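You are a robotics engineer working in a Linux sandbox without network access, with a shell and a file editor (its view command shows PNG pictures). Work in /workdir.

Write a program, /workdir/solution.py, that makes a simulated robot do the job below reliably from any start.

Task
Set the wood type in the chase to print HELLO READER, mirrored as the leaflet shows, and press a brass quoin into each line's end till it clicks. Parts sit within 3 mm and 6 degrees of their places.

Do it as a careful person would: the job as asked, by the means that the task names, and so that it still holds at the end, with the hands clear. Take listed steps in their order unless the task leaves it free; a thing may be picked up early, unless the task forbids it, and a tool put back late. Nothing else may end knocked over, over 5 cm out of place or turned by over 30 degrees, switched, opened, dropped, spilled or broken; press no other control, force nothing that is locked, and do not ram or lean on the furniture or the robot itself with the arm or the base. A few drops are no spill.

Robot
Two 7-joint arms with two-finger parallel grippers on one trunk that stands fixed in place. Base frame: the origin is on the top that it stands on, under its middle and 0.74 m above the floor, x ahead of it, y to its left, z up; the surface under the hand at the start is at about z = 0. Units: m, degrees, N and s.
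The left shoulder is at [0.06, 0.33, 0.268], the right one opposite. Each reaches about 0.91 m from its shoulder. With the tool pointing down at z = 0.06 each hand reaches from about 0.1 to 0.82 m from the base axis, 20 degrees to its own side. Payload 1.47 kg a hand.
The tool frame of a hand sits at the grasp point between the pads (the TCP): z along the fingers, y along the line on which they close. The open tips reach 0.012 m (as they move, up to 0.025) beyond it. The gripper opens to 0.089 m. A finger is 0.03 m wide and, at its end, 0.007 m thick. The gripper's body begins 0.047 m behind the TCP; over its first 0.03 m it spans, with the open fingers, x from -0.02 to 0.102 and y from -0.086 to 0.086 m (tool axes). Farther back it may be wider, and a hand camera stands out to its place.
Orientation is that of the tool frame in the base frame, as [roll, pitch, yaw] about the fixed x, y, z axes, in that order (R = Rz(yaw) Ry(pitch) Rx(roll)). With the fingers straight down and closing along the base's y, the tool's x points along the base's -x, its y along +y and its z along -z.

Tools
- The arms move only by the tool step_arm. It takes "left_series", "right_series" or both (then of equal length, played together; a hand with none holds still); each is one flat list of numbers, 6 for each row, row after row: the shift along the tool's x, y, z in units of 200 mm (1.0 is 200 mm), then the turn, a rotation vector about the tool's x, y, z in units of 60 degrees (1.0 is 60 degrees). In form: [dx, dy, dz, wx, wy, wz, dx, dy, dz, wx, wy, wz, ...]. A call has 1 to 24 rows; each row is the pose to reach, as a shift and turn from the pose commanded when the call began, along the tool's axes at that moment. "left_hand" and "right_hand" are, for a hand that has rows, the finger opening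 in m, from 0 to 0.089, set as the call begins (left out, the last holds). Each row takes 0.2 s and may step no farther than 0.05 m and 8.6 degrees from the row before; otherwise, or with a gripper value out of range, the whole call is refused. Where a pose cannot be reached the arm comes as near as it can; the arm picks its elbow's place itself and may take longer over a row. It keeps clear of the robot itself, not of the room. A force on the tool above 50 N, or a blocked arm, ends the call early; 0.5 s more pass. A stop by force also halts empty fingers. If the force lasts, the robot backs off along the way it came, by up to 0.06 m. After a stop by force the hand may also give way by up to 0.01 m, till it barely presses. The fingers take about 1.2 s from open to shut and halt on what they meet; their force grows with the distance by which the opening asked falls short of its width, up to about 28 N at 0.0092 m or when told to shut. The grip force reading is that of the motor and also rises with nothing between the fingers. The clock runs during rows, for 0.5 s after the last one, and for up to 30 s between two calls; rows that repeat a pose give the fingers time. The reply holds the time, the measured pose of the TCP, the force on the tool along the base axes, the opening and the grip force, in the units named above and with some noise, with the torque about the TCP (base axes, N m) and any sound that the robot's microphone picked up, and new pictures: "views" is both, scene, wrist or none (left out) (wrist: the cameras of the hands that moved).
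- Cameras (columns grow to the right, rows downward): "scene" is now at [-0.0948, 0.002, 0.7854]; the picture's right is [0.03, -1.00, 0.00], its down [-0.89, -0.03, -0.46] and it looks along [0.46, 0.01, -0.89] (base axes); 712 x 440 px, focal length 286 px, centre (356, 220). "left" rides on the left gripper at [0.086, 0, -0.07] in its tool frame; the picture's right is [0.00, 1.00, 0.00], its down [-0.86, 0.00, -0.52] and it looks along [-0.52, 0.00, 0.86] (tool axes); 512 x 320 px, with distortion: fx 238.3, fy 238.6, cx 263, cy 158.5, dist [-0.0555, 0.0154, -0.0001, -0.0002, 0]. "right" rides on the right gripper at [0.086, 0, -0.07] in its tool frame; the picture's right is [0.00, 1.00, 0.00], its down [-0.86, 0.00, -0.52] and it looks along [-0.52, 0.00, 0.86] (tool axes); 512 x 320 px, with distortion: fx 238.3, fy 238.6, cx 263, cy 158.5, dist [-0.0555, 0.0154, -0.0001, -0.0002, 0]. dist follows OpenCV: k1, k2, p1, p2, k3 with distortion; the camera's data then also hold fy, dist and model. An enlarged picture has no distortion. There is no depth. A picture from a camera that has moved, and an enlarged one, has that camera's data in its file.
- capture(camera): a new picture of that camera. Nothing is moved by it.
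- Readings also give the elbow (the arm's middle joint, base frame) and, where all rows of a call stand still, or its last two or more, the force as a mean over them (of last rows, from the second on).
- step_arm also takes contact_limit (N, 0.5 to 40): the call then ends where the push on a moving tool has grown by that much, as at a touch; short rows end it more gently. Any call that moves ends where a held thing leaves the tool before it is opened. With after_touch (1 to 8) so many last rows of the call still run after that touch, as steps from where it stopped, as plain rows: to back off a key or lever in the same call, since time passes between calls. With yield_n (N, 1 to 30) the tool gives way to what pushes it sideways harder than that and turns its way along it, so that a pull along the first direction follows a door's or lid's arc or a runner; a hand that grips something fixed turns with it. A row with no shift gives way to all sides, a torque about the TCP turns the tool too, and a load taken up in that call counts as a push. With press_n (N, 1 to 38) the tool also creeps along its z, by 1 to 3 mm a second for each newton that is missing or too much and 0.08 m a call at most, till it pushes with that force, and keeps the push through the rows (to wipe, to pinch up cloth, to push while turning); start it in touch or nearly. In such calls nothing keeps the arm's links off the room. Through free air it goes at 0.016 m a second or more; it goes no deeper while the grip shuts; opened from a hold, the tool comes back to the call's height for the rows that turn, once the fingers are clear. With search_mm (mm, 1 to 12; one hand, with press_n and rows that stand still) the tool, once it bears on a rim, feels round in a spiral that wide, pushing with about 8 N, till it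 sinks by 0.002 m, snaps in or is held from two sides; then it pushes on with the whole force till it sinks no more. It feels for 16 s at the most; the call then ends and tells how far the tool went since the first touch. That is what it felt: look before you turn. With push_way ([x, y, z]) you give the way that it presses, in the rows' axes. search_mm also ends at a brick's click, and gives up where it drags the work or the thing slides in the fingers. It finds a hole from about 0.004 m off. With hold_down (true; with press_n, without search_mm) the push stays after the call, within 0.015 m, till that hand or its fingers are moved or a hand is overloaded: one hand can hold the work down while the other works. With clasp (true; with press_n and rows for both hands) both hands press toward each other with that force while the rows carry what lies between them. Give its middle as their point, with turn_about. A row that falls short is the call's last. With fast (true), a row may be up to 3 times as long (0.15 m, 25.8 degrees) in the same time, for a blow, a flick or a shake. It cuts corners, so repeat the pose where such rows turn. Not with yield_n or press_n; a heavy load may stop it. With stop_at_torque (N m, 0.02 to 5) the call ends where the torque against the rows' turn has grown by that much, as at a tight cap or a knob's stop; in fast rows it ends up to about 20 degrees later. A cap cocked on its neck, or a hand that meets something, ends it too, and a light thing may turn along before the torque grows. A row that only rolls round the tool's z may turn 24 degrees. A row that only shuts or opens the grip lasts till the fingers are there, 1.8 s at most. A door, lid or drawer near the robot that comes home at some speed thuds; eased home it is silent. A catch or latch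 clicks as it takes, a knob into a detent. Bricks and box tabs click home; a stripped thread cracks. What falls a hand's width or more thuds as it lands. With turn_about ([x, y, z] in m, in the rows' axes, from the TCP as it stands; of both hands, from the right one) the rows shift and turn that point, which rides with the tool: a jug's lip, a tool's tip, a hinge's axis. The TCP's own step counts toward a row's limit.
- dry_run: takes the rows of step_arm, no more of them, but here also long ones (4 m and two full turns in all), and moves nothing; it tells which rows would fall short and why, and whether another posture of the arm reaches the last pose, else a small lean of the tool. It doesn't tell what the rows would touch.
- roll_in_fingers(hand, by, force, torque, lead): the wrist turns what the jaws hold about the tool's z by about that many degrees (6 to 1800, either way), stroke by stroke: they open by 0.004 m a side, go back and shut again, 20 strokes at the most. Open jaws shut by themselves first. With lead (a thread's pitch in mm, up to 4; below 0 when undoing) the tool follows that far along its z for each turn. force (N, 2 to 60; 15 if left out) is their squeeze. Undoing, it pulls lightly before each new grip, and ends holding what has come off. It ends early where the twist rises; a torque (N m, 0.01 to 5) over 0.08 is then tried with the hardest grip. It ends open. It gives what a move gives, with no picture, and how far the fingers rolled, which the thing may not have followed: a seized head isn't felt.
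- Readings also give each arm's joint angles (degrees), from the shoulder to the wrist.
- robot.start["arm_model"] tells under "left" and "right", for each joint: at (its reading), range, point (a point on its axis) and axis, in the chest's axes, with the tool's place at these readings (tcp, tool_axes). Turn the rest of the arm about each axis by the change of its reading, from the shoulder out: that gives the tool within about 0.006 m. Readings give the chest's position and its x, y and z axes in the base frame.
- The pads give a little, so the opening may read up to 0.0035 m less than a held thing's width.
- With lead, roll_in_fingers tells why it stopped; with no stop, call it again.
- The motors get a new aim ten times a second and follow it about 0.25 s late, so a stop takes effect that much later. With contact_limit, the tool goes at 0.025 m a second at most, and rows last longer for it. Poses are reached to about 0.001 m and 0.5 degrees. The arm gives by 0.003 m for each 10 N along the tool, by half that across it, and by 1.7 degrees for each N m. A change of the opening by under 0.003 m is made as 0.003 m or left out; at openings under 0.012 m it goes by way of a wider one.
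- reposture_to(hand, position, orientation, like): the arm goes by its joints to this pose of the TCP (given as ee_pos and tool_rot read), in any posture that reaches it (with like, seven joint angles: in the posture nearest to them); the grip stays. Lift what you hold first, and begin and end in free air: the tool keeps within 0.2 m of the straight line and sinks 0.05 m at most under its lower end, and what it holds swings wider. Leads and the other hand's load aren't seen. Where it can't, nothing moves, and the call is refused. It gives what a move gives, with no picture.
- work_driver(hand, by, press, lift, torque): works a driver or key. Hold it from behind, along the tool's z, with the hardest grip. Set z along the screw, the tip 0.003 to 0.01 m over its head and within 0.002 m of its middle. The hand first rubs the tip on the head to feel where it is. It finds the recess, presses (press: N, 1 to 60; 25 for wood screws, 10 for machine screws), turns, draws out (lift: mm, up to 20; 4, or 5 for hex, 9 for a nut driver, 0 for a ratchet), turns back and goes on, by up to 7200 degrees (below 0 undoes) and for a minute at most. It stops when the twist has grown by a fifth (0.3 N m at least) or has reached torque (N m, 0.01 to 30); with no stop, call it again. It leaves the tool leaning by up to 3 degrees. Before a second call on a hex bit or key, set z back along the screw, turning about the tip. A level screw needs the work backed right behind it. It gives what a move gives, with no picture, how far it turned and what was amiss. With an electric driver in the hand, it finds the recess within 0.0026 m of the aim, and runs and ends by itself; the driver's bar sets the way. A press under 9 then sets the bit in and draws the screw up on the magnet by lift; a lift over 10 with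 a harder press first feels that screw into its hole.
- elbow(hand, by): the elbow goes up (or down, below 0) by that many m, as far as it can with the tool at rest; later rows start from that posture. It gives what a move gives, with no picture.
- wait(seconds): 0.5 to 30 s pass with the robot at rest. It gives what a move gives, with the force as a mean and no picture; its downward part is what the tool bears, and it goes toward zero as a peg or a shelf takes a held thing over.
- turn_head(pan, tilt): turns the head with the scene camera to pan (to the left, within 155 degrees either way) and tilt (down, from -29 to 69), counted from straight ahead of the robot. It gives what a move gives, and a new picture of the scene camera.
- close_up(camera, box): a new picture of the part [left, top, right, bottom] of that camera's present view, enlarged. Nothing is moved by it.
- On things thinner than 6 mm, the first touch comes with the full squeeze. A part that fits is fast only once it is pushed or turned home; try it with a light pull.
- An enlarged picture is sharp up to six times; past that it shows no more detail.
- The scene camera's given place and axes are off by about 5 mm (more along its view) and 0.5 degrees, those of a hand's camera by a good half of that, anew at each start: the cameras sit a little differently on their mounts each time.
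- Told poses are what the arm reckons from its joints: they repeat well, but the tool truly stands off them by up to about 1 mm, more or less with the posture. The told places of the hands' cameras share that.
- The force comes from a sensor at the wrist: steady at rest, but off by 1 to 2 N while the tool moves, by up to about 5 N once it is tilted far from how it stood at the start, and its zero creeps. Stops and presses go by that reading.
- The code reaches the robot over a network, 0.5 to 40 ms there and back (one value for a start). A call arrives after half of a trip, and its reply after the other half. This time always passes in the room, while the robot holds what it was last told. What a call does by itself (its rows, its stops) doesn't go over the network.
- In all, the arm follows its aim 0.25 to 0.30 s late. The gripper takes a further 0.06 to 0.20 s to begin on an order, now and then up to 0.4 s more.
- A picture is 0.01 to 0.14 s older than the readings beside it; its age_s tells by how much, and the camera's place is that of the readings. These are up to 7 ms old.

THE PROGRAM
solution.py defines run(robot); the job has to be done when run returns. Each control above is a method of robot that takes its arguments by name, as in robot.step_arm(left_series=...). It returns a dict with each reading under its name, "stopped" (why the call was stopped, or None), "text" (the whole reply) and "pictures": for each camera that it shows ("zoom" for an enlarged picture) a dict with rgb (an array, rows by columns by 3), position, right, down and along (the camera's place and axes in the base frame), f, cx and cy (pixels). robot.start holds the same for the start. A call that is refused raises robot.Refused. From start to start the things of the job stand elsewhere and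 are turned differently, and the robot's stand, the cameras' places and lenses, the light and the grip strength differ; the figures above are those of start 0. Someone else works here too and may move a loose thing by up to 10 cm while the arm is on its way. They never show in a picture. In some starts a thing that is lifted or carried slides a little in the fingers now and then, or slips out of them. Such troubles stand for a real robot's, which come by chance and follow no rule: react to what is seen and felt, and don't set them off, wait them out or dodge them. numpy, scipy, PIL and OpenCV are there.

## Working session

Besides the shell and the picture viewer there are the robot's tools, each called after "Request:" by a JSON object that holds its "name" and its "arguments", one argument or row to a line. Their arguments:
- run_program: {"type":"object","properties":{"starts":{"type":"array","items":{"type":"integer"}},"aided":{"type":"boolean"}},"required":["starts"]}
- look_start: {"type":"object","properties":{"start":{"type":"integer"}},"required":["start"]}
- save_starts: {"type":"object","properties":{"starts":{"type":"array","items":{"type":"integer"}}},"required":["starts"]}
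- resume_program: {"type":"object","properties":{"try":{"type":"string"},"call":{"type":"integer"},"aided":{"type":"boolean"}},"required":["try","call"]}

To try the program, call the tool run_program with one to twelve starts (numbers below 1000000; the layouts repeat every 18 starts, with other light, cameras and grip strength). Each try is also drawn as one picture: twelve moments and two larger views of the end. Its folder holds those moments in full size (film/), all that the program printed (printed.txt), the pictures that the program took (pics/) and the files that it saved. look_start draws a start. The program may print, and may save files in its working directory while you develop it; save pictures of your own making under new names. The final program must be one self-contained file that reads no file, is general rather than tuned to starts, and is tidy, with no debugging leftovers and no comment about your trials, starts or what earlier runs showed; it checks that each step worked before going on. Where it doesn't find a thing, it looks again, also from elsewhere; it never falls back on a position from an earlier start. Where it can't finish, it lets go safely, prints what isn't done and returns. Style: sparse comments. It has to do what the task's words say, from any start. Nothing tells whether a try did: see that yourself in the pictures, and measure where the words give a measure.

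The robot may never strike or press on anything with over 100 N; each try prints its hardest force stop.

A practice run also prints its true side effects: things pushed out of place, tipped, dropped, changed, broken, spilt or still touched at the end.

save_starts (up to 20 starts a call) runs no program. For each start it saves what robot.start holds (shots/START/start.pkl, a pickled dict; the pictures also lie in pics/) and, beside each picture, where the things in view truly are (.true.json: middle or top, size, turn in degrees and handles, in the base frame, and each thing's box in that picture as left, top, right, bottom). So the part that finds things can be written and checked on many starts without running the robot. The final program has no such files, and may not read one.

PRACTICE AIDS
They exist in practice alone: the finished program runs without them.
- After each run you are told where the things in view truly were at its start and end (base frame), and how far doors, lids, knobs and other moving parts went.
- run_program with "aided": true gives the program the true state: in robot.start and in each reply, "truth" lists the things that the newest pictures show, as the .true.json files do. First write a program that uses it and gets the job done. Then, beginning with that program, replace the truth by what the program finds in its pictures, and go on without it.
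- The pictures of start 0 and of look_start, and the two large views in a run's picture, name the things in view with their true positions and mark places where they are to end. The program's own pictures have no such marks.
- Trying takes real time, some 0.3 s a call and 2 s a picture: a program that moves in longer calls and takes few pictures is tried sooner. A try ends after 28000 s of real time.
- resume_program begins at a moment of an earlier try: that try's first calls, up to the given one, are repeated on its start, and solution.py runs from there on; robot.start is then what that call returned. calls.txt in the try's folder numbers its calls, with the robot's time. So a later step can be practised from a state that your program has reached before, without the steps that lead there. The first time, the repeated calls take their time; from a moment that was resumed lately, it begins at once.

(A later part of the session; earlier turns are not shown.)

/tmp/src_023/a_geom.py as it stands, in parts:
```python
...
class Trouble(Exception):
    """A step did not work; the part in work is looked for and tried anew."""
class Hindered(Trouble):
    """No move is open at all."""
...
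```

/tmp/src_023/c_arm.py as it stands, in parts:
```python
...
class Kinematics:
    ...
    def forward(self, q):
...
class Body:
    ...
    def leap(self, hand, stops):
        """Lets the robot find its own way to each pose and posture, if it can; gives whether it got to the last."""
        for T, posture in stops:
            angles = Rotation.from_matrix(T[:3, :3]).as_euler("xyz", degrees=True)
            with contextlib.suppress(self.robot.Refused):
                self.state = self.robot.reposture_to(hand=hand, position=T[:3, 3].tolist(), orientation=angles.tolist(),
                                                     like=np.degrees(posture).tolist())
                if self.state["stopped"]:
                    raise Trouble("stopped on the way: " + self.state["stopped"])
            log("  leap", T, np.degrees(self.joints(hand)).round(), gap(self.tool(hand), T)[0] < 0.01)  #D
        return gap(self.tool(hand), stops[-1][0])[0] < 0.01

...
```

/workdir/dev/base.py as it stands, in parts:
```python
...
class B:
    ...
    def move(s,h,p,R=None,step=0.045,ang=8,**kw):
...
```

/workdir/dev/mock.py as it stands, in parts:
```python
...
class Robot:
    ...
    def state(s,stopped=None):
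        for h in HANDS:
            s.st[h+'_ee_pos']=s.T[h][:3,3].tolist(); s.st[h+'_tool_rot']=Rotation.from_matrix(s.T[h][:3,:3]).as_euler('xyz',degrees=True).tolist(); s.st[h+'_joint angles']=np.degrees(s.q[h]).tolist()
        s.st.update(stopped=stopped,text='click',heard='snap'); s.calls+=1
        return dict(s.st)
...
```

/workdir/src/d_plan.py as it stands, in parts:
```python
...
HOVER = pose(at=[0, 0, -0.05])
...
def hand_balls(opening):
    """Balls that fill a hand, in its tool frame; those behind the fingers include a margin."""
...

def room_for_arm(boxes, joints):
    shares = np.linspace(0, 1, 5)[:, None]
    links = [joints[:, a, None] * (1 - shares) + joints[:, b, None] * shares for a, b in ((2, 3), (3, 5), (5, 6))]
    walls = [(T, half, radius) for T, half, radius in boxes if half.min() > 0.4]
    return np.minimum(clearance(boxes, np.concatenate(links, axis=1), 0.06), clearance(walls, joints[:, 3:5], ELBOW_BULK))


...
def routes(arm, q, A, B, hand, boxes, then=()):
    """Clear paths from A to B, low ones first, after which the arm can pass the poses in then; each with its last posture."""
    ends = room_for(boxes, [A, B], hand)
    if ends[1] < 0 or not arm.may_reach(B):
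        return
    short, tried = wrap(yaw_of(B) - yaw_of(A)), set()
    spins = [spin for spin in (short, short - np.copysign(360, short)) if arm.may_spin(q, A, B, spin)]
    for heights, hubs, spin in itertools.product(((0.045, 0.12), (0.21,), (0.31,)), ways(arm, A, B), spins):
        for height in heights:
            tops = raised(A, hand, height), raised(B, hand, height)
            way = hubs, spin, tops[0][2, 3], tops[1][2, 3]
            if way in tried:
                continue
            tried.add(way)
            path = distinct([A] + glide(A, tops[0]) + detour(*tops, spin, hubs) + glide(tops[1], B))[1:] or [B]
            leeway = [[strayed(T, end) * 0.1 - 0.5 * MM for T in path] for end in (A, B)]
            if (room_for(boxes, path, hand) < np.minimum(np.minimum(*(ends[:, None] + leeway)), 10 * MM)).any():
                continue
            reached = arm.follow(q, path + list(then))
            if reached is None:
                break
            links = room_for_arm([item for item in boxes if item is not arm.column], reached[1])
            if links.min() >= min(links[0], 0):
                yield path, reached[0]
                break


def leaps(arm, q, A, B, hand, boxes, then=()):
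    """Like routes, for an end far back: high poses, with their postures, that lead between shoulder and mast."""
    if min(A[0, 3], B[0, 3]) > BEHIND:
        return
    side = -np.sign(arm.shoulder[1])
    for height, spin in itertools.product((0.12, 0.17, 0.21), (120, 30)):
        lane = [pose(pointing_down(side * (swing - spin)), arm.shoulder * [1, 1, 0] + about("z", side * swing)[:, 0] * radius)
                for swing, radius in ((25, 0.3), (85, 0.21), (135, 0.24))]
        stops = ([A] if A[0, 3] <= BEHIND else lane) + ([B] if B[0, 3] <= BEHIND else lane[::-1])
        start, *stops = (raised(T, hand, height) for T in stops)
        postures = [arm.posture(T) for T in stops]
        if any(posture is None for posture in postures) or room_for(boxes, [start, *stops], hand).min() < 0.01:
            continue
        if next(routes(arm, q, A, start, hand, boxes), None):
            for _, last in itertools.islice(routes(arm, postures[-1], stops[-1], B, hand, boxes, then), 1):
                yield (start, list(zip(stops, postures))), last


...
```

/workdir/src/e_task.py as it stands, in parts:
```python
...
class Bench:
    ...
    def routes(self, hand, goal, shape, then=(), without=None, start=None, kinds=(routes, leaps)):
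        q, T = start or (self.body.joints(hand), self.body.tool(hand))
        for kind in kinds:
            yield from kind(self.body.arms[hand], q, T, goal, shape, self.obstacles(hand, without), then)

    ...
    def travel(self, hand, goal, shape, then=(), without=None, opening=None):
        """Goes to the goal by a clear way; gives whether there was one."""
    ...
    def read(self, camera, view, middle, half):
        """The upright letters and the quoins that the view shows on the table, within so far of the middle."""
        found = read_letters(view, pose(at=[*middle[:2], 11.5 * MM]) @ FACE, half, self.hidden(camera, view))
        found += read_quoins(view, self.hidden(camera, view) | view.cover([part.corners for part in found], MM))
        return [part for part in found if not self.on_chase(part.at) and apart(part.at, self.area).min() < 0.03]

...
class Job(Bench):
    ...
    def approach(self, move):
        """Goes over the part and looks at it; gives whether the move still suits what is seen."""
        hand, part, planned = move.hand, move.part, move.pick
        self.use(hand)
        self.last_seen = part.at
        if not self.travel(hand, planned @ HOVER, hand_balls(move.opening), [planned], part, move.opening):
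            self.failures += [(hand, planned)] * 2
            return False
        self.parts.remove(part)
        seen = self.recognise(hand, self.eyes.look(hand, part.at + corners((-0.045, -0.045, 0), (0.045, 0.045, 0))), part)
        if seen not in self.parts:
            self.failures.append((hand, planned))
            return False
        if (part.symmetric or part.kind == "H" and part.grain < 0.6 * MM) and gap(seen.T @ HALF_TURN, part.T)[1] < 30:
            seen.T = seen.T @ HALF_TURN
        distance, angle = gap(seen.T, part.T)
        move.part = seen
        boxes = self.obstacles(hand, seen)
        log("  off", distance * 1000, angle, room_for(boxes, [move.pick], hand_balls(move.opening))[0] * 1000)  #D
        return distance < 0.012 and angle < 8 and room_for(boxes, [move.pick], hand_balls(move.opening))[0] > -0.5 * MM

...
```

```bash
cd /workdir; python - <<'EOF'
def sub(f,a,b):
    t=open(f).read(); assert t.count(a)==1,(f,a,t.count(a)); open(f,'w').write(t.replace(a,b))
sub('src/d_plan.py','''def room_for_arm(boxes, joints):
    shares = np.linspace(0, 1, 5)[:, None]
''','''def room_for_arm(arm, boxes, joints):
    boxes, shares = [item for item in boxes if item is not arm.column], np.linspace(0, 1, 5)[:, None]
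''')
sub('src/d_plan.py','''room_for_arm([item for item in boxes if item is not arm.column], reached[1])''','''room_for_arm(arm, boxes, reached[1])''')
sub('src/d_plan.py','''        if next(routes(arm, q, A, start, hand, boxes), None):
''','''        joints = np.array([arm.forward(posture)[1] for posture in postures])
        if room_for_arm(arm, boxes, joints).min() > 0.01 and next(routes(arm, q, A, start, hand, boxes), None):
''')
sub('src/c_arm.py','''                    raise Trouble("stopped on the way: " + self.state["stopped"])''','''                    raise Hindered("stopped on the way: " + self.state["stopped"])''')
sub('src/e_task.py','''        if not self.travel(hand, planned @ HOVER, hand_balls(move.opening), [planned], part, move.opening):
            self.failures += [(hand, planned)] * 2
            return False
''','''        arrived = False
        try:
            arrived = self.travel(hand, planned @ HOVER, hand_balls(move.opening), [planned], part, move.opening)
        finally:
            self.failures += [] if arrived else [(hand, planned)] * 2
        if not arrived:
            return False
''')
EOF
python build.py; cd dev; for o in 45.5 41 50; do OYAW=$o OX=-0.1168 OY=0.0195 timeout 250 python plan_test.py 11; done
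```

```text
1985 lines
   leap right [ 0.08 -0.12  0.15] [ 85. -54.  -0. 171.  -0.  62. 120.]
   leap right [-0.11 -0.16  0.15] [135. -44.  -0. 167.  -0.  57. 120.]
   leap right [-0.15  0.06  0.15] [125.  37.  -2.  81.  -8. 106. 169.]
   leap right [-0.11 -0.16  0.16] [135. -46.  -0. 165.  -0.  61. 120.]
   leap right [ 0.08 -0.12  0.16] [ 85. -55.  -0. 169.  -0.  66. 120.]
   leap right [ 0.33 -0.2   0.16] [ 25. -29.  -0. 156.  -0.  54. 120.]
11 l[135, 45, -45] r[-45, 135, 215] Hr Er Lr Lr Or*45 ^13 ^13 Or qr*-20 qr Rr El Al*0 Al*-0 Al Dl El Rl qr*-20 qr | 27s calls 212 sim 420
   leap right [ 0.08 -0.12  0.15] [ 85. -54.  -0. 171.  -0.  62. 120.]
   leap right [-0.11 -0.16  0.15] [135. -44.  -0. 167.  -0.  57. 120.]
   leap right [-0.16 -0.02  0.15] [152.  -0.  -5. 138. -48.  67. 135.]
   leap right [-0.11 -0.16  0.16] [135. -45.   0. 165.   0.  60.  30.]
   leap right [ 0.08 -0.12  0.16] [ 85. -55.   0. 169.   0.  66.  30.]
   leap right [ 0.33 -0.2   0.16] [ 25. -29.   0. 156.   0.  54.  30.]
the R of READER: no way to the chase
11 l[135, 45, -45] r[-45, 135, 215] Hr Er Lr Lr Or*45 ^13 ^13 (19s) Ol ql*-20 (6s) ql Rl Rl ^13 El Al Dl El Rr qr*45 qr | 43s calls 207 sim 422
   leap right [ 0.08 -0.12  0.24] [ 85. -57.  -0. 158.  -0.  79. 120.]
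   leap right [-0.11 -0.16  0.24] [135. -49.  -0. 155.  -0.  74. 120.]
   leap right [-0.15  0.04  0.24] [124.  14.  -1.  97.  -8.  96. 164.]
   leap right [-0.11 -0.16  0.16] [135. -45.  -0. 165.  -0.  60. 120.]
   leap right [ 0.08 -0.12  0.16] [ 85. -55.  -0. 170.  -0.  65. 120.]
   leap right [ 0.33 -0.2   0.16] [ 25. -29.  -0. 156.  -0.  53. 120.]
11 l[135, 45, -45] r[-45, 135, 215] Hr Er Lr Lr Or*28 ^13 ^13 Or qr*-20 qr Rr El Al*0 Al*-0 Al Dl El Rl qr*-20 qr | 27s calls 212 sim 421
```

Request:
{"name": "run_program", "arguments": {
  "starts": [65,83,139,146,159,148]
}}

```text
start 65: the program ran to its end; ended at 584 s after 398 calls; force stops 0; side effects: none; picture: runs/025_start65/film.png
truly, at the start (base frame, m): letter h block middle [0.269, 0.055, 0.012], turned -132.0 degrees; letter e block middle [0.159, -0.15, 0.012], turned 2.0 degrees; letter l block middle [0.387, -0.229, 0.012], turned 124.0 degrees; letter l block middle [0.506, -0.279, 0.012], turned 157.0 degrees; letter r block middle [0.596, -0.204, 0.012], turned 90.0 degrees; letter e block middle [0.357, 0.005, 0.012], turned 121.0 degrees; letter a block middle [0.201, -0.342, 0.012], turned 130.0 degrees; letter d block middle [0.188, 0.042, 0.012], turned -177.0 degrees; letter e block middle [0.194, -0.211, 0.012], turned 125.0 degrees; letter r block middle [0.086, -0.13, 0.012], turned 107.0 degrees; brass quoin middle [0.465, -0.128, 0.008], turned -74.0 degrees; brass quoin middle [0.356, -0.324, 0.008], turned 104.0 degrees; type leaflet middle [0.565, 0.041, 0.133], turned -44.0 degrees; letter f block middle [0.437, -0.362, 0.012], turned -50.0 degrees; blue ball bead middle [0.509, -0.426, 0.016], turned -45.0 degrees; pen end knob middle [0.543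, -0.392, 0.016], turned -45.0 degrees
truly, at the end (base frame, m): letter h block middle [0.335, -0.132, 0.02], turned -45.0 degrees; letter e block middle [0.243, -0.112, 0.02], turned -45.0 degrees; letter l block middle [0.304, -0.101, 0.02], turned -45.0 degrees; letter l block middle [0.29, -0.087, 0.02], turned -45.0 degrees; letter o block middle [0.274, -0.071, 0.02], turned -46.0 degrees; letter r block middle [0.31, -0.18, 0.02], turned -45.0 degrees; letter e block middle [0.319, -0.115, 0.02], turned -45.0 degrees; letter a block middle [0.278, -0.148, 0.02], turned -45.0 degrees; letter d block middle [0.259, -0.129, 0.02], turned -45.0 degrees; letter e block middle [0.295, -0.164, 0.02], turned -45.0 degrees; letter r block middle [0.227, -0.097, 0.02], turned -45.0 degrees; brass quoin middle [0.26, -0.056, 0.018], turned 135.0 degrees; brass quoin middle [0.212, -0.082, 0.018], turned 135.0 degrees
the R of READER: stopped on the way: stopped in row 24 (right hand): the held thing left the tool; the commanded pose is now the measured one
the R of READER: the grip missed
Both lines are set and locked.

start 83: the program ran to its end; ended at 609 s after 402 calls; force stops 0; side effects: none; picture: runs/025_start83/film.png
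truly, at the start (base frame, m): letter h block middle [0.269, 0.055, 0.012], turned -132.0 degrees; letter e block middle [0.159, -0.15, 0.012], turned 2.0 degrees; letter l block middle [0.387, -0.229, 0.012], turned 124.0 degrees; letter l block middle [0.506, -0.279, 0.012], turned 157.0 degrees; letter r block middle [0.596, -0.204, 0.012], turned 90.0 degrees; letter e block middle [0.357, 0.005, 0.012], turned 121.0 degrees; letter a block middle [0.201, -0.342, 0.012], turned 130.0 degrees; letter d block middle [0.188, 0.042, 0.012], turned -177.0 degrees; letter e block middle [0.194, -0.211, 0.012], turned 125.0 degrees; letter r block middle [0.086, -0.13, 0.012], turned 107.0 degrees; brass quoin middle [0.465, -0.128, 0.008], turned -74.0 degrees; brass quoin middle [0.356, -0.324, 0.008], turned 104.0 degrees; type leaflet middle [0.565, 0.041, 0.133], turned -44.0 degrees; letter f block middle [0.437, -0.362, 0.012], turned -50.0 degrees; blue ball bead middle [0.509, -0.426, 0.016], turned -45.0 degrees; pen end knob middle [0.543, -0.392, 0.016], turned -45.0 degrees
truly, at the end (base frame, m): letter h block middle [0.335, -0.132, 0.02], turned -45.0 degrees; letter e block middle [0.243, -0.113, 0.02], turned -45.0 degrees; letter l block middle [0.305, -0.101, 0.02], turned -45.0 degrees; letter l block middle [0.291, -0.087, 0.02], turned -45.0 degrees; letter o block middle [0.275, -0.072, 0.02], turned -45.0 degrees; letter r block middle [0.31, -0.181, 0.02], turned -45.0 degrees; letter e block middle [0.319, -0.115, 0.02], turned -45.0 degrees; letter a block middle [0.278, -0.147, 0.02], turned -45.0 degrees; letter d block middle [0.259, -0.129, 0.02], turned -45.0 degrees; letter e block middle [0.294, -0.165, 0.02], turned -45.0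 degrees; letter r block middle [0.227, -0.097, 0.02], turned -45.0 degrees; brass quoin middle [0.212, -0.082, 0.018], turned 136.0 degrees; brass quoin middle [0.26, -0.056, 0.018], turned 134.0 degrees
the E of READER: stopped on the way: stopped in row 6 (left hand): the held thing left the tool; the commanded pose is now the measured one
Both lines are set and locked.

start 139: the program ran to its end; ended at 491 s after 322 calls; force stops 0; side effects: none; picture: runs/025_start139/film.png
truly, at the start (base frame, m): letter h block middle [0.468, 0.266, 0.012], turned 74.0 degrees; letter e block middle [0.196, 0.0, 0.012], turned 7.0 degrees; letter l block middle [0.439, 0.089, 0.012], turned 111.0 degrees; letter l block middle [0.368, -0.185, 0.012], turned 96.0 degrees; letter o block middle [0.181, 0.129, 0.012], turned -132.0 degrees; letter r block middle [0.172, 0.062, 0.012], turned 145.0 degrees; letter e block middle [0.476, 0.147, 0.012], turned 103.0 degrees; letter a block middle [0.322, -0.085, 0.012], turned -68.0 degrees; letter d block middle [0.325, 0.337, 0.012], turned -14.0 degrees; letter e block middle [0.253, -0.078, 0.012], turned 58.0 degrees; letter r block middle [0.287, 0.403, 0.012], turned -65.0 degrees; brass quoin middle [0.181, 0.189, 0.008], turned -7.0 degrees; brass quoin middle [0.105, 0.039, 0.008], turned 154.0 degrees; letter p block middle [0.387, 0.345, 0.012], turned -89.0 degrees; letter b block middle [0.253, 0.285, 0.012], turned -90.0 degrees; type leaflet middle [0.622, 0.021, 0.133], turned -89.0 degrees
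truly, at the end (base frame, m): letter h block middle [0.344, 0.07, 0.02], turned 90.0 degrees; letter e block middle [0.292, 0.149, 0.02], turned -90.0 degrees; letter l block middle [0.344, 0.113, 0.02], turned -90.0 degrees; letter l block middle [0.344, 0.133, 0.02], turned -90.0 degrees; letter o block middle [0.344, 0.155, 0.02], turned -90.0 degrees; letter r block middle [0.292, 0.053, 0.02], turned -90.0 degrees; letter e block middle [0.344, 0.093, 0.02], turned -90.0 degrees; letter a block middle [0.292, 0.099, 0.02], turned -90.0 degrees; letter d block middle [0.292, 0.126, 0.02], turned -90.0 degrees; letter e block middle [0.292, 0.075, 0.02], turned -90.0 degrees; letter r block middle [0.292, 0.171, 0.02], turned -90.0 degrees; brass quoin middle [0.292, 0.192, 0.018], turned 90.0 degrees; brass quoin middle [0.344, 0.177, 0.018], turned 90.0 degrees
Both lines are set and locked.

start 146: the program ran to its end; ended at 497 s after 337 calls; force stops 0; side effects: none; picture: runs/025_start146/film.png
truly, at the start (base frame, m): letter h block middle [0.135, -0.208, 0.012], turned -54.0 degrees; letter e block middle [0.372, -0.072, 0.012], turned 10.0 degrees; letter l block middle [0.409, -0.031, 0.012], turned -44.0 degrees; letter l block middle [0.309, -0.373, 0.012], turned 179.0 degrees; letter o block middle [0.186, 0.002, 0.012], turned 122.0 degrees; letter r block middle [0.449, -0.108, 0.012], turned 171.0 degrees; letter e block middle [0.065, 0.134, 0.012], turned -154.0 degrees; letter a block middle [0.331, -0.456, 0.012], turned 26.0 degrees; letter d block middle [0.241, 0.089, 0.012], turned 41.0 degrees; letter e block middle [0.39, -0.287, 0.012], turned 171.0 degrees; letter r block middle [0.21, -0.231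, 0.012], turned -10.0 degrees; brass quoin middle [0.358, 0.007, 0.008], turned 69.0 degrees; brass quoin middle [0.221, -0.334, 0.008], turned 144.0 degrees; type leaflet middle [0.519, 0.047, 0.133], turned -45.0 degrees; blue ball bead middle [0.509, -0.426, 0.016], turned -45.0 degrees; letter f block middle [0.437, -0.362, 0.012], turned -50.0 degrees
truly, at the end (base frame, m): letter h block middle [0.335, -0.132, 0.02], turned -45.0 degrees; letter e block middle [0.243, -0.113, 0.02], turned -45.0 degrees; letter l block middle [0.291, -0.087, 0.02], turned -45.0 degrees; letter l block middle [0.304, -0.101, 0.02], turned -45.0 degrees; letter o block middle [0.275, -0.071, 0.02], turned -45.0 degrees; letter r block middle [0.31, -0.18, 0.02], turned -45.0 degrees; letter e block middle [0.295, -0.164, 0.02], turned -45.0 degrees; letter a block middle [0.278, -0.147, 0.02], turned -45.0 degrees; letter d block middle [0.259, -0.129, 0.02], turned -45.0 degrees; letter e block middle [0.319, -0.115, 0.02], turned -45.0 degrees; letter r block middle [0.227, -0.097, 0.02], turned -45.0 degrees; brass quoin middle [0.212, -0.082, 0.018], turned 136.0 degrees; brass quoin middle [0.26, -0.056, 0.018], turned 135.0 degrees
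the O of HELLO: stopped on the way: stopped in row 24 (right hand): the held thing left the tool; the commanded pose is now the measured one
Both lines are set and locked.

start 159: the program ran to its end; ended at 602 s after 370 calls; force stops 0; side effects: none; picture: runs/025_start159/film.png
truly, at the start (base frame, m): letter h block middle [0.101, -0.132, 0.012], turned 45.0 degrees; letter e block middle [0.174, -0.328, 0.012], turned -79.0 degrees; letter l block middle [0.158, 0.055, 0.012], turned 162.0 degrees; letter l block middle [0.16, -0.271, 0.012], turned 142.0 degrees; letter o block middle [0.3, -0.266, 0.012], turned -133.0 degrees; letter r block middle [0.254, -0.04, 0.012], turned -90.0 degrees; letter e block middle [0.228, -0.267, 0.012], turned 119.0 degrees; letter a block middle [0.489, -0.127, 0.012], turned 80.0 degrees; letter d block middle [0.384, -0.087, 0.012], turned 114.0 degrees; letter e block middle [0.484, -0.209, 0.012], turned -3.0 degrees; letter r block middle [0.148, 0.132, 0.012], turned 139.0 degrees; brass quoin middle [0.355, -0.313, 0.008], turned -112.0 degrees; brass quoin middle [0.569, -0.334, 0.008], turned -29.0 degrees; type leaflet middle [0.626, -0.043, 0.133], turned -41.0 degrees; letter f block middle [0.508, -0.433, 0.012], turned -50.0 degrees; blue ball bead middle [0.58, -0.497, 0.016], turned -45.0 degrees
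truly, at the end (base frame, m): letter h block middle [0.406, -0.203, 0.02], turned 135.0 degrees; letter e block middle [0.313, -0.184, 0.02], turned -45.0 degrees; letter l block middle [0.375, -0.172, 0.02], turned -45.0 degrees; letter l block middle [0.361, -0.158, 0.02], turned -45.0 degrees; letter o block middle [0.345, -0.142, 0.02], turned -45.0 degrees; letter r block middle [0.381, -0.251, 0.02], turned -45.0 degrees; letter e block middle [0.389, -0.186, 0.02], turned -45.0 degrees; letter a block middle [0.348, -0.219, 0.02], turned -45.0 degrees; letter d block middle [0.33, -0.2, 0.02], turned -45.0 degrees; letter e block middle [0.365, -0.236, 0.02], turned -45.0 degrees; letter r block middle [0.298, -0.167, 0.02], turned -45.0 degrees; brass quoin middle [0.283, -0.153, 0.018], turned 134.0 degrees; brass quoin middle [0.33, -0.127, 0.018], turned 135.0 degrees
the H of HELLO: the grip missed
Both lines are set and locked.

start 148: the program ran to its end; ended at 468 s after 308 calls; force stops 0; side effects: none; picture: runs/025_start148/film.png
truly, at the start (base frame, m): letter h block middle [0.441, 0.027, 0.012], turned -64.0 degrees; letter e block middle [0.278, -0.157, 0.012], turned -126.0 degrees; letter l block middle [0.353, 0.165, 0.012], turned 128.0 degrees; letter l block middle [0.214, 0.06, 0.012], turned -24.0 degrees; letter o block middle [0.301, 0.274, 0.012], turned -140.0 degrees; letter r block middle [0.381, -0.152, 0.012], turned 164.0 degrees; letter e block middle [0.454, 0.134, 0.012], turned -49.0 degrees; letter a block middle [0.46, -0.2, 0.012], turned 137.0 degrees; letter d block middle [0.125, 0.111, 0.012], turned 58.0 degrees; letter e block middle [0.467, -0.035, 0.012], turned -168.0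 degrees; letter r block middle [0.232, 0.001, 0.012], turned -2.0 degrees; brass quoin middle [0.041, -0.116, 0.008], turned -92.0 degrees; brass quoin middle [0.116, -0.034, 0.008], turned 126.0 degrees; letter p block middle [0.387, 0.245, 0.012], turned -89.0 degrees; type leaflet middle [0.612, 0.102, 0.133], turned -90.0 degrees; letter b block middle [0.253, 0.185, 0.012], turned -90.0 degrees
truly, at the end (base frame, m): letter h block middle [0.344, -0.03, 0.02], turned -90.0 degrees; letter e block middle [0.344, -0.007, 0.02], turned -90.0 degrees; letter l block middle [0.344, 0.013, 0.02], turned -90.0 degrees; letter l block middle [0.344, 0.033, 0.02], turned -90.0 degrees; letter o block middle [0.344, 0.055, 0.02], turned 90.0 degrees; letter r block middle [0.292, 0.071, 0.02], turned -90.0 degrees; letter e block middle [0.292, -0.025, 0.02], turned -90.0 degrees; letter a block middle [0.292, -0.001, 0.02], turned -90.0 degrees; letter d block middle [0.292, 0.026, 0.02], turned -90.0 degrees; letter e block middle [0.292, 0.049, 0.02], turned -90.0 degrees; letter r block middle [0.292, -0.047, 0.02], turned -90.0 degrees; brass quoin middle [0.292, 0.092, 0.018], turned 90.0 degrees; brass quoin middle [0.344, 0.077, 0.018], turned 90.0 degrees
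Both lines are set and locked.
```

```bash
cd /workdir; for r in 024_start143 025_start159 025_start65; do echo == $r; grep -B9 -A7 "TROUBLE the grip missed" runs/$r/trace.txt | grep -v travel | cut -c1-150; done; echo; grep -B14 -A3 "fingers met" runs/024_start139/trace.txt | grep -v travel| cut -c1-150
```

```text
== 024_start143
[121 p24 t86] MOVE the H of HELLO left direct (333.9 336.8 36.5 y35.4) lean 0 0.042 [-4.9 -0.  25. ]
[122 p25 t88] hover H0.971(329.4,333.6,11.5)
[122 p25 t88]   off 0.621 0.032 12.000
[124 p25 t91] grip 19.600 0.000 [-0.1  0.2  0.1] 0.415
[127 p26 t96] examine left 35.200 [329.4 333.6] [413.1 334.1  15. ]
[130 p28 t99] examine left 125.200 [329.4 333.6] [409.  339.8  15. ]
[130 p29 t99] TROUBLE the grip missed
[130 p29 t99] missing Counter({'H': 1}) [0.3 0.3 0. ]
[131 p30 t101] scan left E0.98(161,258) patches (409,339)
[132 p31 t101] scan left R0.98(395,157) P0.98(388,245) E0.98(162,258) H0.98(413,336) patches 
[132 p31 t101] MOVE the H of HELLO left direct (409.3 332.9 36.5 y-145.4) lean 0 0.042 [-5.  0. 25.]
[138 p32 t111] hover H0.982(412.6,336.2,11.5)
== 025_start159
[122 p32 t94] hover H0.969(100.7,-131.8,11.5)
[122 p32 t94]   off 0.766 179.739 12.000
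[123 p32 t94] MOVE the H of HELLO left direct (104.2 -128.3 36.5 y44.8) lean 0 0.042 [-5.  0. 25.]
[124 p33 t96] hover H0.902(100.4,-131.8,11.5)
[124 p33 t96]   off 0.265 0.012 12.000
[127 p33 t100] grip 20.500 0.100 [0.1 0.1 0.1] 0.557
[130 p34 t104] examine left 44.800 [ 100.4 -131.8] None
[130 p35 t104] TROUBLE the grip missed
[130 p35 t104] MOVE the H of HELLO left staging (117.1 -68.0 30.5 y-44.3) lean 0 0.038 [ -0. -12.  19.]
[133 p36 t109] hover H0.953(126.6,-75.9,11.5)
[133 p36 t109]   off 1.064 0.041 1.500
[136 p36 t113] grip 26.100 25.700 [0.1 0.2 0.1] 0.721
[142 p36 t119] set down (201.7 -206.6 10.9 y-134.4) -0.600 [ 0.  -0.2  0.4]
== 025_start65
[331 p54 t317] scan right F0.98(437,-362) A0.98(201,-343) R0.98(389,-193) q0.90(355,-325) patches (562,-377)
[333 p54 t317] MOVE the R of READER left direct (86.9 -135.9 36.5 y-73.4) lean 0 0.042 [-6.2 -0.  25. ]
[339 p55 t327] hover R0.928(85.7,-129.0,11.5)
[339 p55 t327]   off 1.088 0.242 12.000
[342 p55 t331] grip 19.600 0.000 [-0.6  0.   0.1] 0.630
[345 p56 t335] examine left -73.500 [  85.7 -129. ] None
[345 p57 t335] TROUBLE the grip missed
[346 p57 t335] MOVE the R of READER left direct (15.8 -160.0 36.5 y105.9) lean 0 0.042 [-6.2  0.  25. ]
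[348 p57 t335] DRY left hand would fall short: row 5, 6 (row 5: the arm would meet the other arm; short by 0.026 m and 14.0 degrees; no clear posture 
[350 p57 t335] DRY left hand would fall short: row 1, 2, 3, 4, 5, 6 (row 1: the arm would meet the other arm; short by 0.209 m and 0.0 degrees; no cle
[351 p57 t335] MOVE the R of READER left staging (381.3 -190.1 30.5 y-23.9) lean 0 0.036 [-0. -8. 19.]
[354 p58 t341] hover R0.969(388.7,-192.4,11.5)
[354 p58 t341]   off 0.920 0.265 1.109

[238 p46 t222] hover R0.959(170.1,62.4,11.5) E0.969(194.2,0.8,11.5) q0.757(163.5,20.4,8.0)
[238 p46 t222]   off 0.899 0.582 0.348
[240 p46 t225] grip 42.100 0.100 [0.1 0.3 0.2] 12.187
[242 p47 t227] examine right 6.799 [163.5  20.4] [168.2  22.1  15. ]
[245 p49 t231] examine right 96.799 [168.2  22.1] [161.8  25.5  15. ]
[248 p51 t235] examine right 186.799 [161.8  25.5] [158.8  20.5  15. ]
[254 p53 t245] examine right 276.799 [162.3  20.9] [163.4  12.2  15. ]
[259 p54 t245] TUMBLED quoin (163.8 20.5 8.3 y36.3) [10.  -0.   0.1] 0.849
[259 p54 t245] TROUBLE the fingers met something
[261 p54 t245] MOVE the quoin of HELLO right staging (162.5 32.4 30.5 y96.3) lean -0 0.032 [22.5 12.   0. ]
[268 p55 t258] hover 
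```

```bash
cd /workdir; sed -n 1,330p src/b_vision.py
```

```text
# ---------------------------------------------------------------- the things

LINES = ("HELLO", "READER")
QUOIN = "quoin"
LENGTH = 30 * MM
RELIEF = 1.5 * MM
WIDTH = {kind: width * MM for kind, width in dict(
    H=26.1, E=21.1, L=19.5, O=24.45, R=23.6, A=27.2, D=25.3, F=20.3, B=22.8, P=22.2, quoin=16).items()}

# The mirrored letters as seen from above, in 0.1 mm; "|" begins a counter.
GLYPHS = {
    "H": """-110 119 -5 119 -5 70 -19 68 -19 27 19 27 19 68 5 70 5 119 110 119 110 70 97 68 97 -68 110 -70
            110 -119 5 -119 5 -70 19 -68 19 -19 -19 -19 -19 -68 -5 -70 -5 -119 -110 -119 -110 -70 -97 -68
            -97 68 -110 70""",
    "E": """-85 119 85 119 85 70 73 68 73 -68 85 -70 85 -119 -85 -119 -85 -19 -28 -19 -28 -68 3 -68 3 -15
            -19 -15 -19 21 3 21 3 68 -28 68 -28 27 -85 27""",
    "L": """-28 119 77 119 77 70 65 68 65 -68 77 -70 77 -119 -77 -119 -77 -42 -28 -42 -28 -68 -6 -68 -6 68
            -28 70""",
    "O": """0 119 58 104 90 68 102 12 102 -12 90 -68 58 -104 0 -119 -58 -104 -90 -68 -102 -12 -102 12 -90 68
            -58 104 | 0 68 13 63 20 45 20 -45 13 -63 0 -68 -13 -63 -20 -45 -20 45 -13 63""",
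    "R": """97 119 97 70 84 68 84 -68 97 -70 97 -119 -3 -119 -3 -70 13 -68 13 -20 -8 -21 -16 -34 -16 -119
            -97 -119 -97 -70 -86 -68 -83 -30 -75 -18 -62 -7 -75 7 -84 26 -86 64 -78 91 -62 108 -30 119
            | 13 69 13 20 -8 20 -15 29 -15 58 -7 68""",
    "A": """-54 119 54 119 103 -69 116 -70 116 -119 15 -119 15 -70 30 -68 26 -45 -9 -45 -15 -68 0 -70 0 -119
            -116 -119 -116 -70 -103 -69 | 7 49 19 -11 -5 -11""",
    "D": """106 119 106 70 93 68 93 -68 106 -70 106 -119 -20 -119 -62 -104 -79 -88 -95 -60 -104 -20 -104 20
            -95 62 -80 88 -62 104 -20 119 | 16 68 16 -68 -4 -68 -15 -62 -20 -48 -20 48 -15 62 -4 68""",
    "F": """-81 119 81 119 81 70 68 68 68 -68 81 -70 81 -119 -44 -119 -44 -70 -8 -68 -8 -17 -48 -17 -48 18
            -8 18 -8 68 -33 68 -33 40 -81 40""",
    "B": """93 119 93 70 80 68 80 -68 93 -70 93 -119 -30 -119 -62 -108 -83 -91 -92 -68 -92 -40 -85 -21 -72 -9
            -48 1 -67 13 -83 33 -88 55 -84 86 -65 109 -35 119 | 10 68 10 20 -8 21 -17 35 -17 53 -8 67
            | 10 -17 10 -68 -8 -67 -20 -50 -20 -32 -7 -17""",
    "P": """90 119 90 70 77 68 77 -68 90 -70 90 -119 -19 -119 -19 -70 5 -68 5 -22 -38 -21 -72 -6 -82 6 -89 27
            -89 66 -81 91 -65 109 -30 119 | 5 68 5 18 -7 21 -15 36 -14 56 -6 67""",
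}

# The chase's frame lies on the table: x to the right along the lines, y away from its label.
RIM, BED = 18 * MM, 8 * MM
CHASE = np.array([[-94.3, -66], [94.5, 62]]) * MM
SLOTS = np.array([[[-64.2, 10.5], [64.2, 41.5]], [[-79.85, -41.5], [79.85, -10.5]]]) * MM
PLATES = np.array([[[-61.7, 13], [-49.7, 39]], [[-77.35, -39], [-65.35, -13]]]) * MM
LABEL = np.array([[-52, -59], [52, -48]]) * MM

# The leaflet's frame lies at the middle of its foot. Its page leans back and bears three dark drawings.
PAGE = pose(about("x", 58.5), [0, 0, 2 * MM])
SHEET = np.array([[-213, 0], [213, 0], [213, 303], [-213, 303]]) * MM
DRAWINGS = np.array([[[-189, 231], [-113, 221], [-120, 175], [-195, 186]],
                     [[-78, 113], [34, 100], [23, 29], [-89, 43]],
                     [[71, 102], [183, 102], [183, 28], [71, 28]]]) * MM
LEAFLET_DEPTH = 193 * MM


def rectangle(span, z):
    (x0, y0), (x1, y1) = span
    return np.array([[x0, y0, z], [x1, y0, z], [x1, y1, z], [x0, y1, z]])


def sides(ring):
    return list(zip(ring, np.roll(ring, -1, 0)))


class Outline:
    """Points along a thing's edges, each with its edge's direction and the normals of its two faces."""

    def __init__(self, edges, spacing):
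        rows = []
        for a, b, *normals in edges:
            count = max(1, round(np.linalg.norm(b - a) / spacing))
            rows += [[a + (b - a) * (i + 0.5) / count, unit(b - a), *(normals or (UP, UP))] for i in range(count)]
        rows = np.array(rows)
        self.points, self.tangents, self.normals = rows[:, 0], rows[:, 1], rows[:, 2:]

    def facing(self, eye):
        return (np.einsum("nki,ni->nk", self.normals, unit(eye - self.points)) > 0.08).any(1)


class Shape:
    """A letter block or a quoin: a prism along y, with its origin in the middle and z toward its face."""

    def __init__(self, kind):
        x = WIDTH[kind] / 2 / MM
        right = [(6, -10), (x, -4), (x, 9.7)] if kind == QUOIN else [(x, -11.5), (x, 10)]
        profile = np.array(right + [(-x, z) for x, z in right[::-1]]) * MM
        near, far = (np.insert(profile, 1, y, axis=1) for y in (-LENGTH / 2, LENGTH / 2))
        along = np.array([0.0, 1.0, 0.0])
        faces = [unit(np.cross(b - a, along)) * -1 for a, b in sides(near)]
        edges = [(near[i], far[i], faces[i - 1], faces[i]) for i in range(len(near))]
        for ring, normal in ((near, -along), (far, along)):
            edges += [(a, b, face, normal) for (a, b), face in zip(sides(ring), faces)]
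        self.corners = np.vstack([near, far])
        self.outline = Outline(edges, 1.5 * MM)
        self.half = np.array([x * MM, LENGTH / 2, -profile[0, 1]])
        self.bulk = np.vstack([self.corners, UP * self.half])

    def resting(self, rot, xy, level=0.0):
        return pose(rot, [*xy[:2], level - (self.bulk @ rot[2]).min()])


SHAPES = {kind: Shape(kind) for kind in WIDTH}
HALF_TURN = pose(about("z", 180))
FACE = pose(at=[0, 0, 11.5 * MM - RELIEF / 2])
CHASE_OUTLINE = Outline(sum((sides(rectangle(span, RIM)) for span in (CHASE, *SLOTS)), [])
                        + sum((sides(rectangle(span, BED + 0.5 * MM)) for span in PLATES), []), 4 * MM)
LEAFLET_OUTLINE = Outline(sum((sides(apply(PAGE, np.insert(ring, 2, 0, axis=1))) for ring in (SHEET, *DRAWINGS)), []),
                          20 * MM)
LEAFLET = np.vstack([apply(PAGE, np.insert(SHEET, 2, 0, axis=1)), rectangle([SHEET[0], [SHEET[1, 0], LEAFLET_DEPTH]], 0)])


class Part:
    """A letter block or a quoin; grain is that of the picture in which it was seen."""

    def __init__(self, kind, T, score=0.0, grain=np.inf):
        self.kind, self.T, self.score, self.grain = kind, T, score, grain
        self.shape = SHAPES[kind]

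    @property
    def at(self):
        return self.T[:3, 3]

    @property
    def upright(self):
        return self.T[2, 2] > 0.995

    @property
    def flat(self):
        return np.abs(self.T[2, :3]).max() > 0.995

    @property
    def corners(self):
        return apply(self.T, self.shape.corners)

    @property
    def face(self):
        return apply(self.T, self.shape.corners[self.shape.corners[:, 2] > 0])

    @property
    def symmetric(self):
        return self.kind in ("O", QUOIN)


# ---------------------------------------------------------------- pictures

COMPASS = np.array([about("z", angle)[:2, 0] for angle in range(0, 360, 15)])


def blurred(image, sigma):
    return cv2.GaussianBlur(image, (0, 0), sigma) if sigma > 0.3 else image


def disc(radius):
    return cv2.getStructuringElement(cv2.MORPH_ELLIPSE, (2 * max(1, round(radius)) + 1,) * 2)


def sample(image, pixels):
    return map_coordinates(image, pixels.T[::-1], output=float, order=1, mode="nearest")


def camera_pose(picture):
    axes = np.array([picture[name] for name in ("right", "down", "along")]).T
    return pose(Rotation.from_matrix(axes).as_matrix(), picture["position"])


class View:
    """A picture; mount is how the camera truly sits against its told place, tint its colour cast."""

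    def __init__(self, picture, mount, tint=None):
        self.told = camera_pose(picture)
        self.camera = self.told @ mount
        self.f, self.centre = picture["f"], np.array([picture["cx"], picture["cy"]]) - 0.5
        self.rgb = picture["rgb"].astype(np.float32)
        self.size = np.array(self.rgb.shape[1::-1])
        red, _, blue = cv2.split(blurred(self.rgb, 0.8))
        warmth = (red - blue) / (red + blue + 24)
        self.tint = float(np.median(warmth)) if tint is None else tint
        self.warmth = warmth - self.tint
        self.wood = self.rgb @ np.float32([1 - self.tint, 1, -0.6 * (1 + self.tint)])

    @property
    def eye(self):
        return self.camera[:3, 3]

    def glow(self):
        """Warmth over that of the surroundings, by which wood and brass stand out in any light."""
        scale = self.grain(self.cast(self.size / 2, 0.01)) / (4 * MM)
        small = cv2.resize(self.warmth, None, fx=scale, fy=scale, interpolation=cv2.INTER_AREA)
        return self.warmth - cv2.resize(percentile_filter(small, 25, size=21), tuple(self.size))

    def project(self, points, camera=None):
        local = apply(inv(self.camera if camera is None else camera), points)
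        return local[..., :2] / np.maximum(local[..., 2:], 0.01) * self.f + self.centre

    def cast(self, pixels, z):
        """Where the pixels' rays meet the height z."""
        flat = (np.asarray(pixels, float) - self.centre) / self.f
        rays = np.insert(flat, 2, 1, axis=-1) @ self.camera[:3, :3].T
        return self.eye + rays * (z - self.eye[2]) / np.minimum(rays[..., 2:], -0.2)

    def inside(self, pixels, border=0):
        return ((pixels >= border) & (pixels <= self.size - 1 - border)).all(-1)

    def grain(self, point):
        """Metres to a pixel at that point."""
        return max(apply(inv(self.camera), point)[2], 0.05) / self.f

    def plan(self, image, frame, half, pitch):
        """The image seen square to the frame's xy plane; pixel (0, 0) lies at -half."""
        lens = np.array([[self.f, 0, self.centre[0]], [0, self.f, self.centre[1]], [0, 0, 1]])
        plane = (inv(self.camera) @ frame)[:3, [0, 1, 3]] @ [[pitch, 0, -half], [0, pitch, -half], [0, 0, 1]]
        return cv2.warpPerspective(blurred(image, 0.5 * pitch / self.grain(frame[:3, 3])), lens @ plane,
                                   (round(2 * half / pitch) + 1,) * 2, flags=cv2.WARP_INVERSE_MAP | cv2.INTER_LINEAR)

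    def cover(self, solids, grow=0.0):
        """A mask of the pixels on any of these convex point sets."""
        mask = np.zeros(self.rgb.shape[:2], np.uint8)
        for points in solids:
            depths = apply(inv(self.camera), points)[:, 2] - 0.03
            ahead, behind = np.flatnonzero(depths > 0), np.flatnonzero(depths <= 0)
            cuts = [points[i] + (points[j] - points[i]) * depths[i] / (depths[i] - depths[j]) for i in ahead for j in behind]
            if len(ahead):
                hull = cv2.convexHull(self.project(np.vstack([points[ahead], *cuts])).round().astype(np.int32))
                cv2.fillConvexPoly(mask, hull, 1)
                cv2.polylines(mask, [hull], True, 1, 1 + min(round(2 * grow / self.grain(points.mean(0))), 80))
        return mask > 0


def moved(T, spread, x):
    """T moved in its own axes; x counts in units of spread, whose zeros stay fixed."""
    twist = np.array(spread, float)
    twist[twist > 0] *= x
    return T @ pose(turn(twist[3:]), twist[:3])


def newton_step(misses, x, weight=1.0):
    """A least-squares step that also holds x near zero."""
    miss = misses(x)
    J = np.array([(misses(x + d) - miss) / 0.005 for d in np.eye(len(x)) * 0.005])
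    return np.linalg.solve(J * weight @ J.T + np.eye(len(x)), J * weight @ miss + x)


def freedom(shift, degrees):
    return np.r_[np.multiply(shift, MM), np.radians(degrees)]


ON_TABLE = freedom((10, 10, 0), (0, 0, 5))
MOUNT = freedom((3, 3, 4), (0.4, 0.4, 0.4))


def flat_freedom(T, lift=0):
    """Lets a thing slide and turn on its support, whichever of its faces is down."""
    vertical = np.abs(T[2, :3]) > 0.7
    return freedom(np.where(vertical, lift, 10), vertical * 20)


# ---------------------------------------------------------------- finding edges

def edge_steps(view, outline, T, reach, hidden):
    """The strongest colour step within reach (m) of each visible point of the outline."""
    points = apply(T, outline.points)
    pixels = view.project(points)
    reach = max(reach / view.grain(T[:3, 3]), 2.0)
    seen = outline.facing(apply(inv(T), view.eye)) & view.inside(pixels, 3)
    if hidden is not None:
        seen &= sample(hidden.view(np.uint8), pixels) == 0
    index = np.flatnonzero(seen)
    if len(index) < 6:
        return index[:0], np.zeros((0, 2)), np.zeros((0, 2)), np.zeros(0)
    pixels = pixels[index]
    tangents = unit(view.project(points[index] + outline.tangents[index] @ T[:3, :3].T * MM) - pixels)
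    normals = tangents[:, ::-1] * [-1, 1]
    offsets = np.linspace(-reach - 1, reach + 1, int(4 * reach) + 5)
    image = blurred(np.sqrt(view.rgb + 8), max(0.7, reach / 12))
    profile = 0
    for aside in (-2, -1, 0, 1, 2):
        grid = (pixels + aside * tangents)[:, None] + offsets[:, None] * normals[:, None]
        profile = profile + cv2.remap(image, grid.astype(np.float32), None, cv2.INTER_LINEAR,
                                      borderMode=cv2.BORDER_REPLICATE) / 5
    slope = np.linalg.norm(np.gradient(profile, offsets, axis=1), axis=2)
    peaks = (slope[:, 1:-1] >= slope[:, :-2]) & (slope[:, 1:-1] > slope[:, 2:])
    best = 1 + (slope[:, 1:-1] * peaks * np.exp(-(offsets[1:-1] / reach) ** 2)).argmax(1)
    before, top, after = (slope[np.arange(len(best)), best + k] for k in (-1, 0, 1))
    shift = np.clip(0.5 * (before - after) / np.minimum(before - 2 * top + after, -1e-6), -1, 1)
    found = pixels + (offsets[best] + shift * (offsets[1] - offsets[0]))[:, None] * normals
    return index, found, normals, np.clip((top * peaks.any(1) - 0.05) / 0.1, 0, 1)


def fit_edges(shots, outline, T, spread, reaches):
    """Fits a pose to the edges in these views, searching so many mm round them; also gives the share found."""
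    x = np.zeros(np.count_nonzero(spread))

    def misses(x):
        points = apply(moved(T, spread, x), outline.points)
        return np.concatenate([((view.project(points[index]) - found) * normals).sum(1) / slack
                               for view, slack, index, found, normals, _ in steps])

    for reach in np.multiply(reaches, MM):
        steps = [(view, max(0.3 * reach / view.grain(T[:3, 3]), 0.6),
                  *edge_steps(view, outline, moved(T, spread, x), reach, hidden)) for view, hidden in shots]
        trust = np.concatenate([step[-1] for step in steps])
        if trust.sum() < 6:
            return T, 0.0
        for _ in range(5):
            x = x - newton_step(misses, x, trust / (1 + misses(x) ** 2))
    return moved(T, spread, x), float(np.mean(trust * np.exp(-(misses(x) / 1.5) ** 2)))


def fit_outline(view, outline, T, spread, reaches, hidden=None):
    return fit_edges([(view, hidden)], outline, T, spread, reaches)


def fit_chase(view, guess, hidden):
    """The chase's pose in a close view, searched for up to some 15 mm round the guess."""
    fits = []
    for x, y in itertools.product((0, -9, 9), repeat=2):
        T, _ = fit_outline(view, CHASE_OUTLINE, shifted(guess, [x * MM, y * MM, 0]), freedom((10, 10, 10), (0, 0, 3)),
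                           (8, 6, 4, 2.5), hidden)
        fits.append(fit_outline(view, CHASE_OUTLINE, T, freedom((10, 10, 10), (2, 2, 3)), (2.5, 1.5, 1, 0.7), hidden))
    return max(fits, key=lambda fit: fit[1])


def solve_mount(sightings, chase, mount_spread, chase_spread):
    """The camera's mount and the chase's pose that best agree with where the views show the chase."""
    marks = CHASE_OUTLINE.points[::8]

    def misses(x):
        mount, T = moved(np.eye(4), mount_spread, x[:6]), moved(chase, chase_spread, x[6:])
        rows = []
        for view, seen in sightings:
            pixels = view.project(apply(seen, marks))
```

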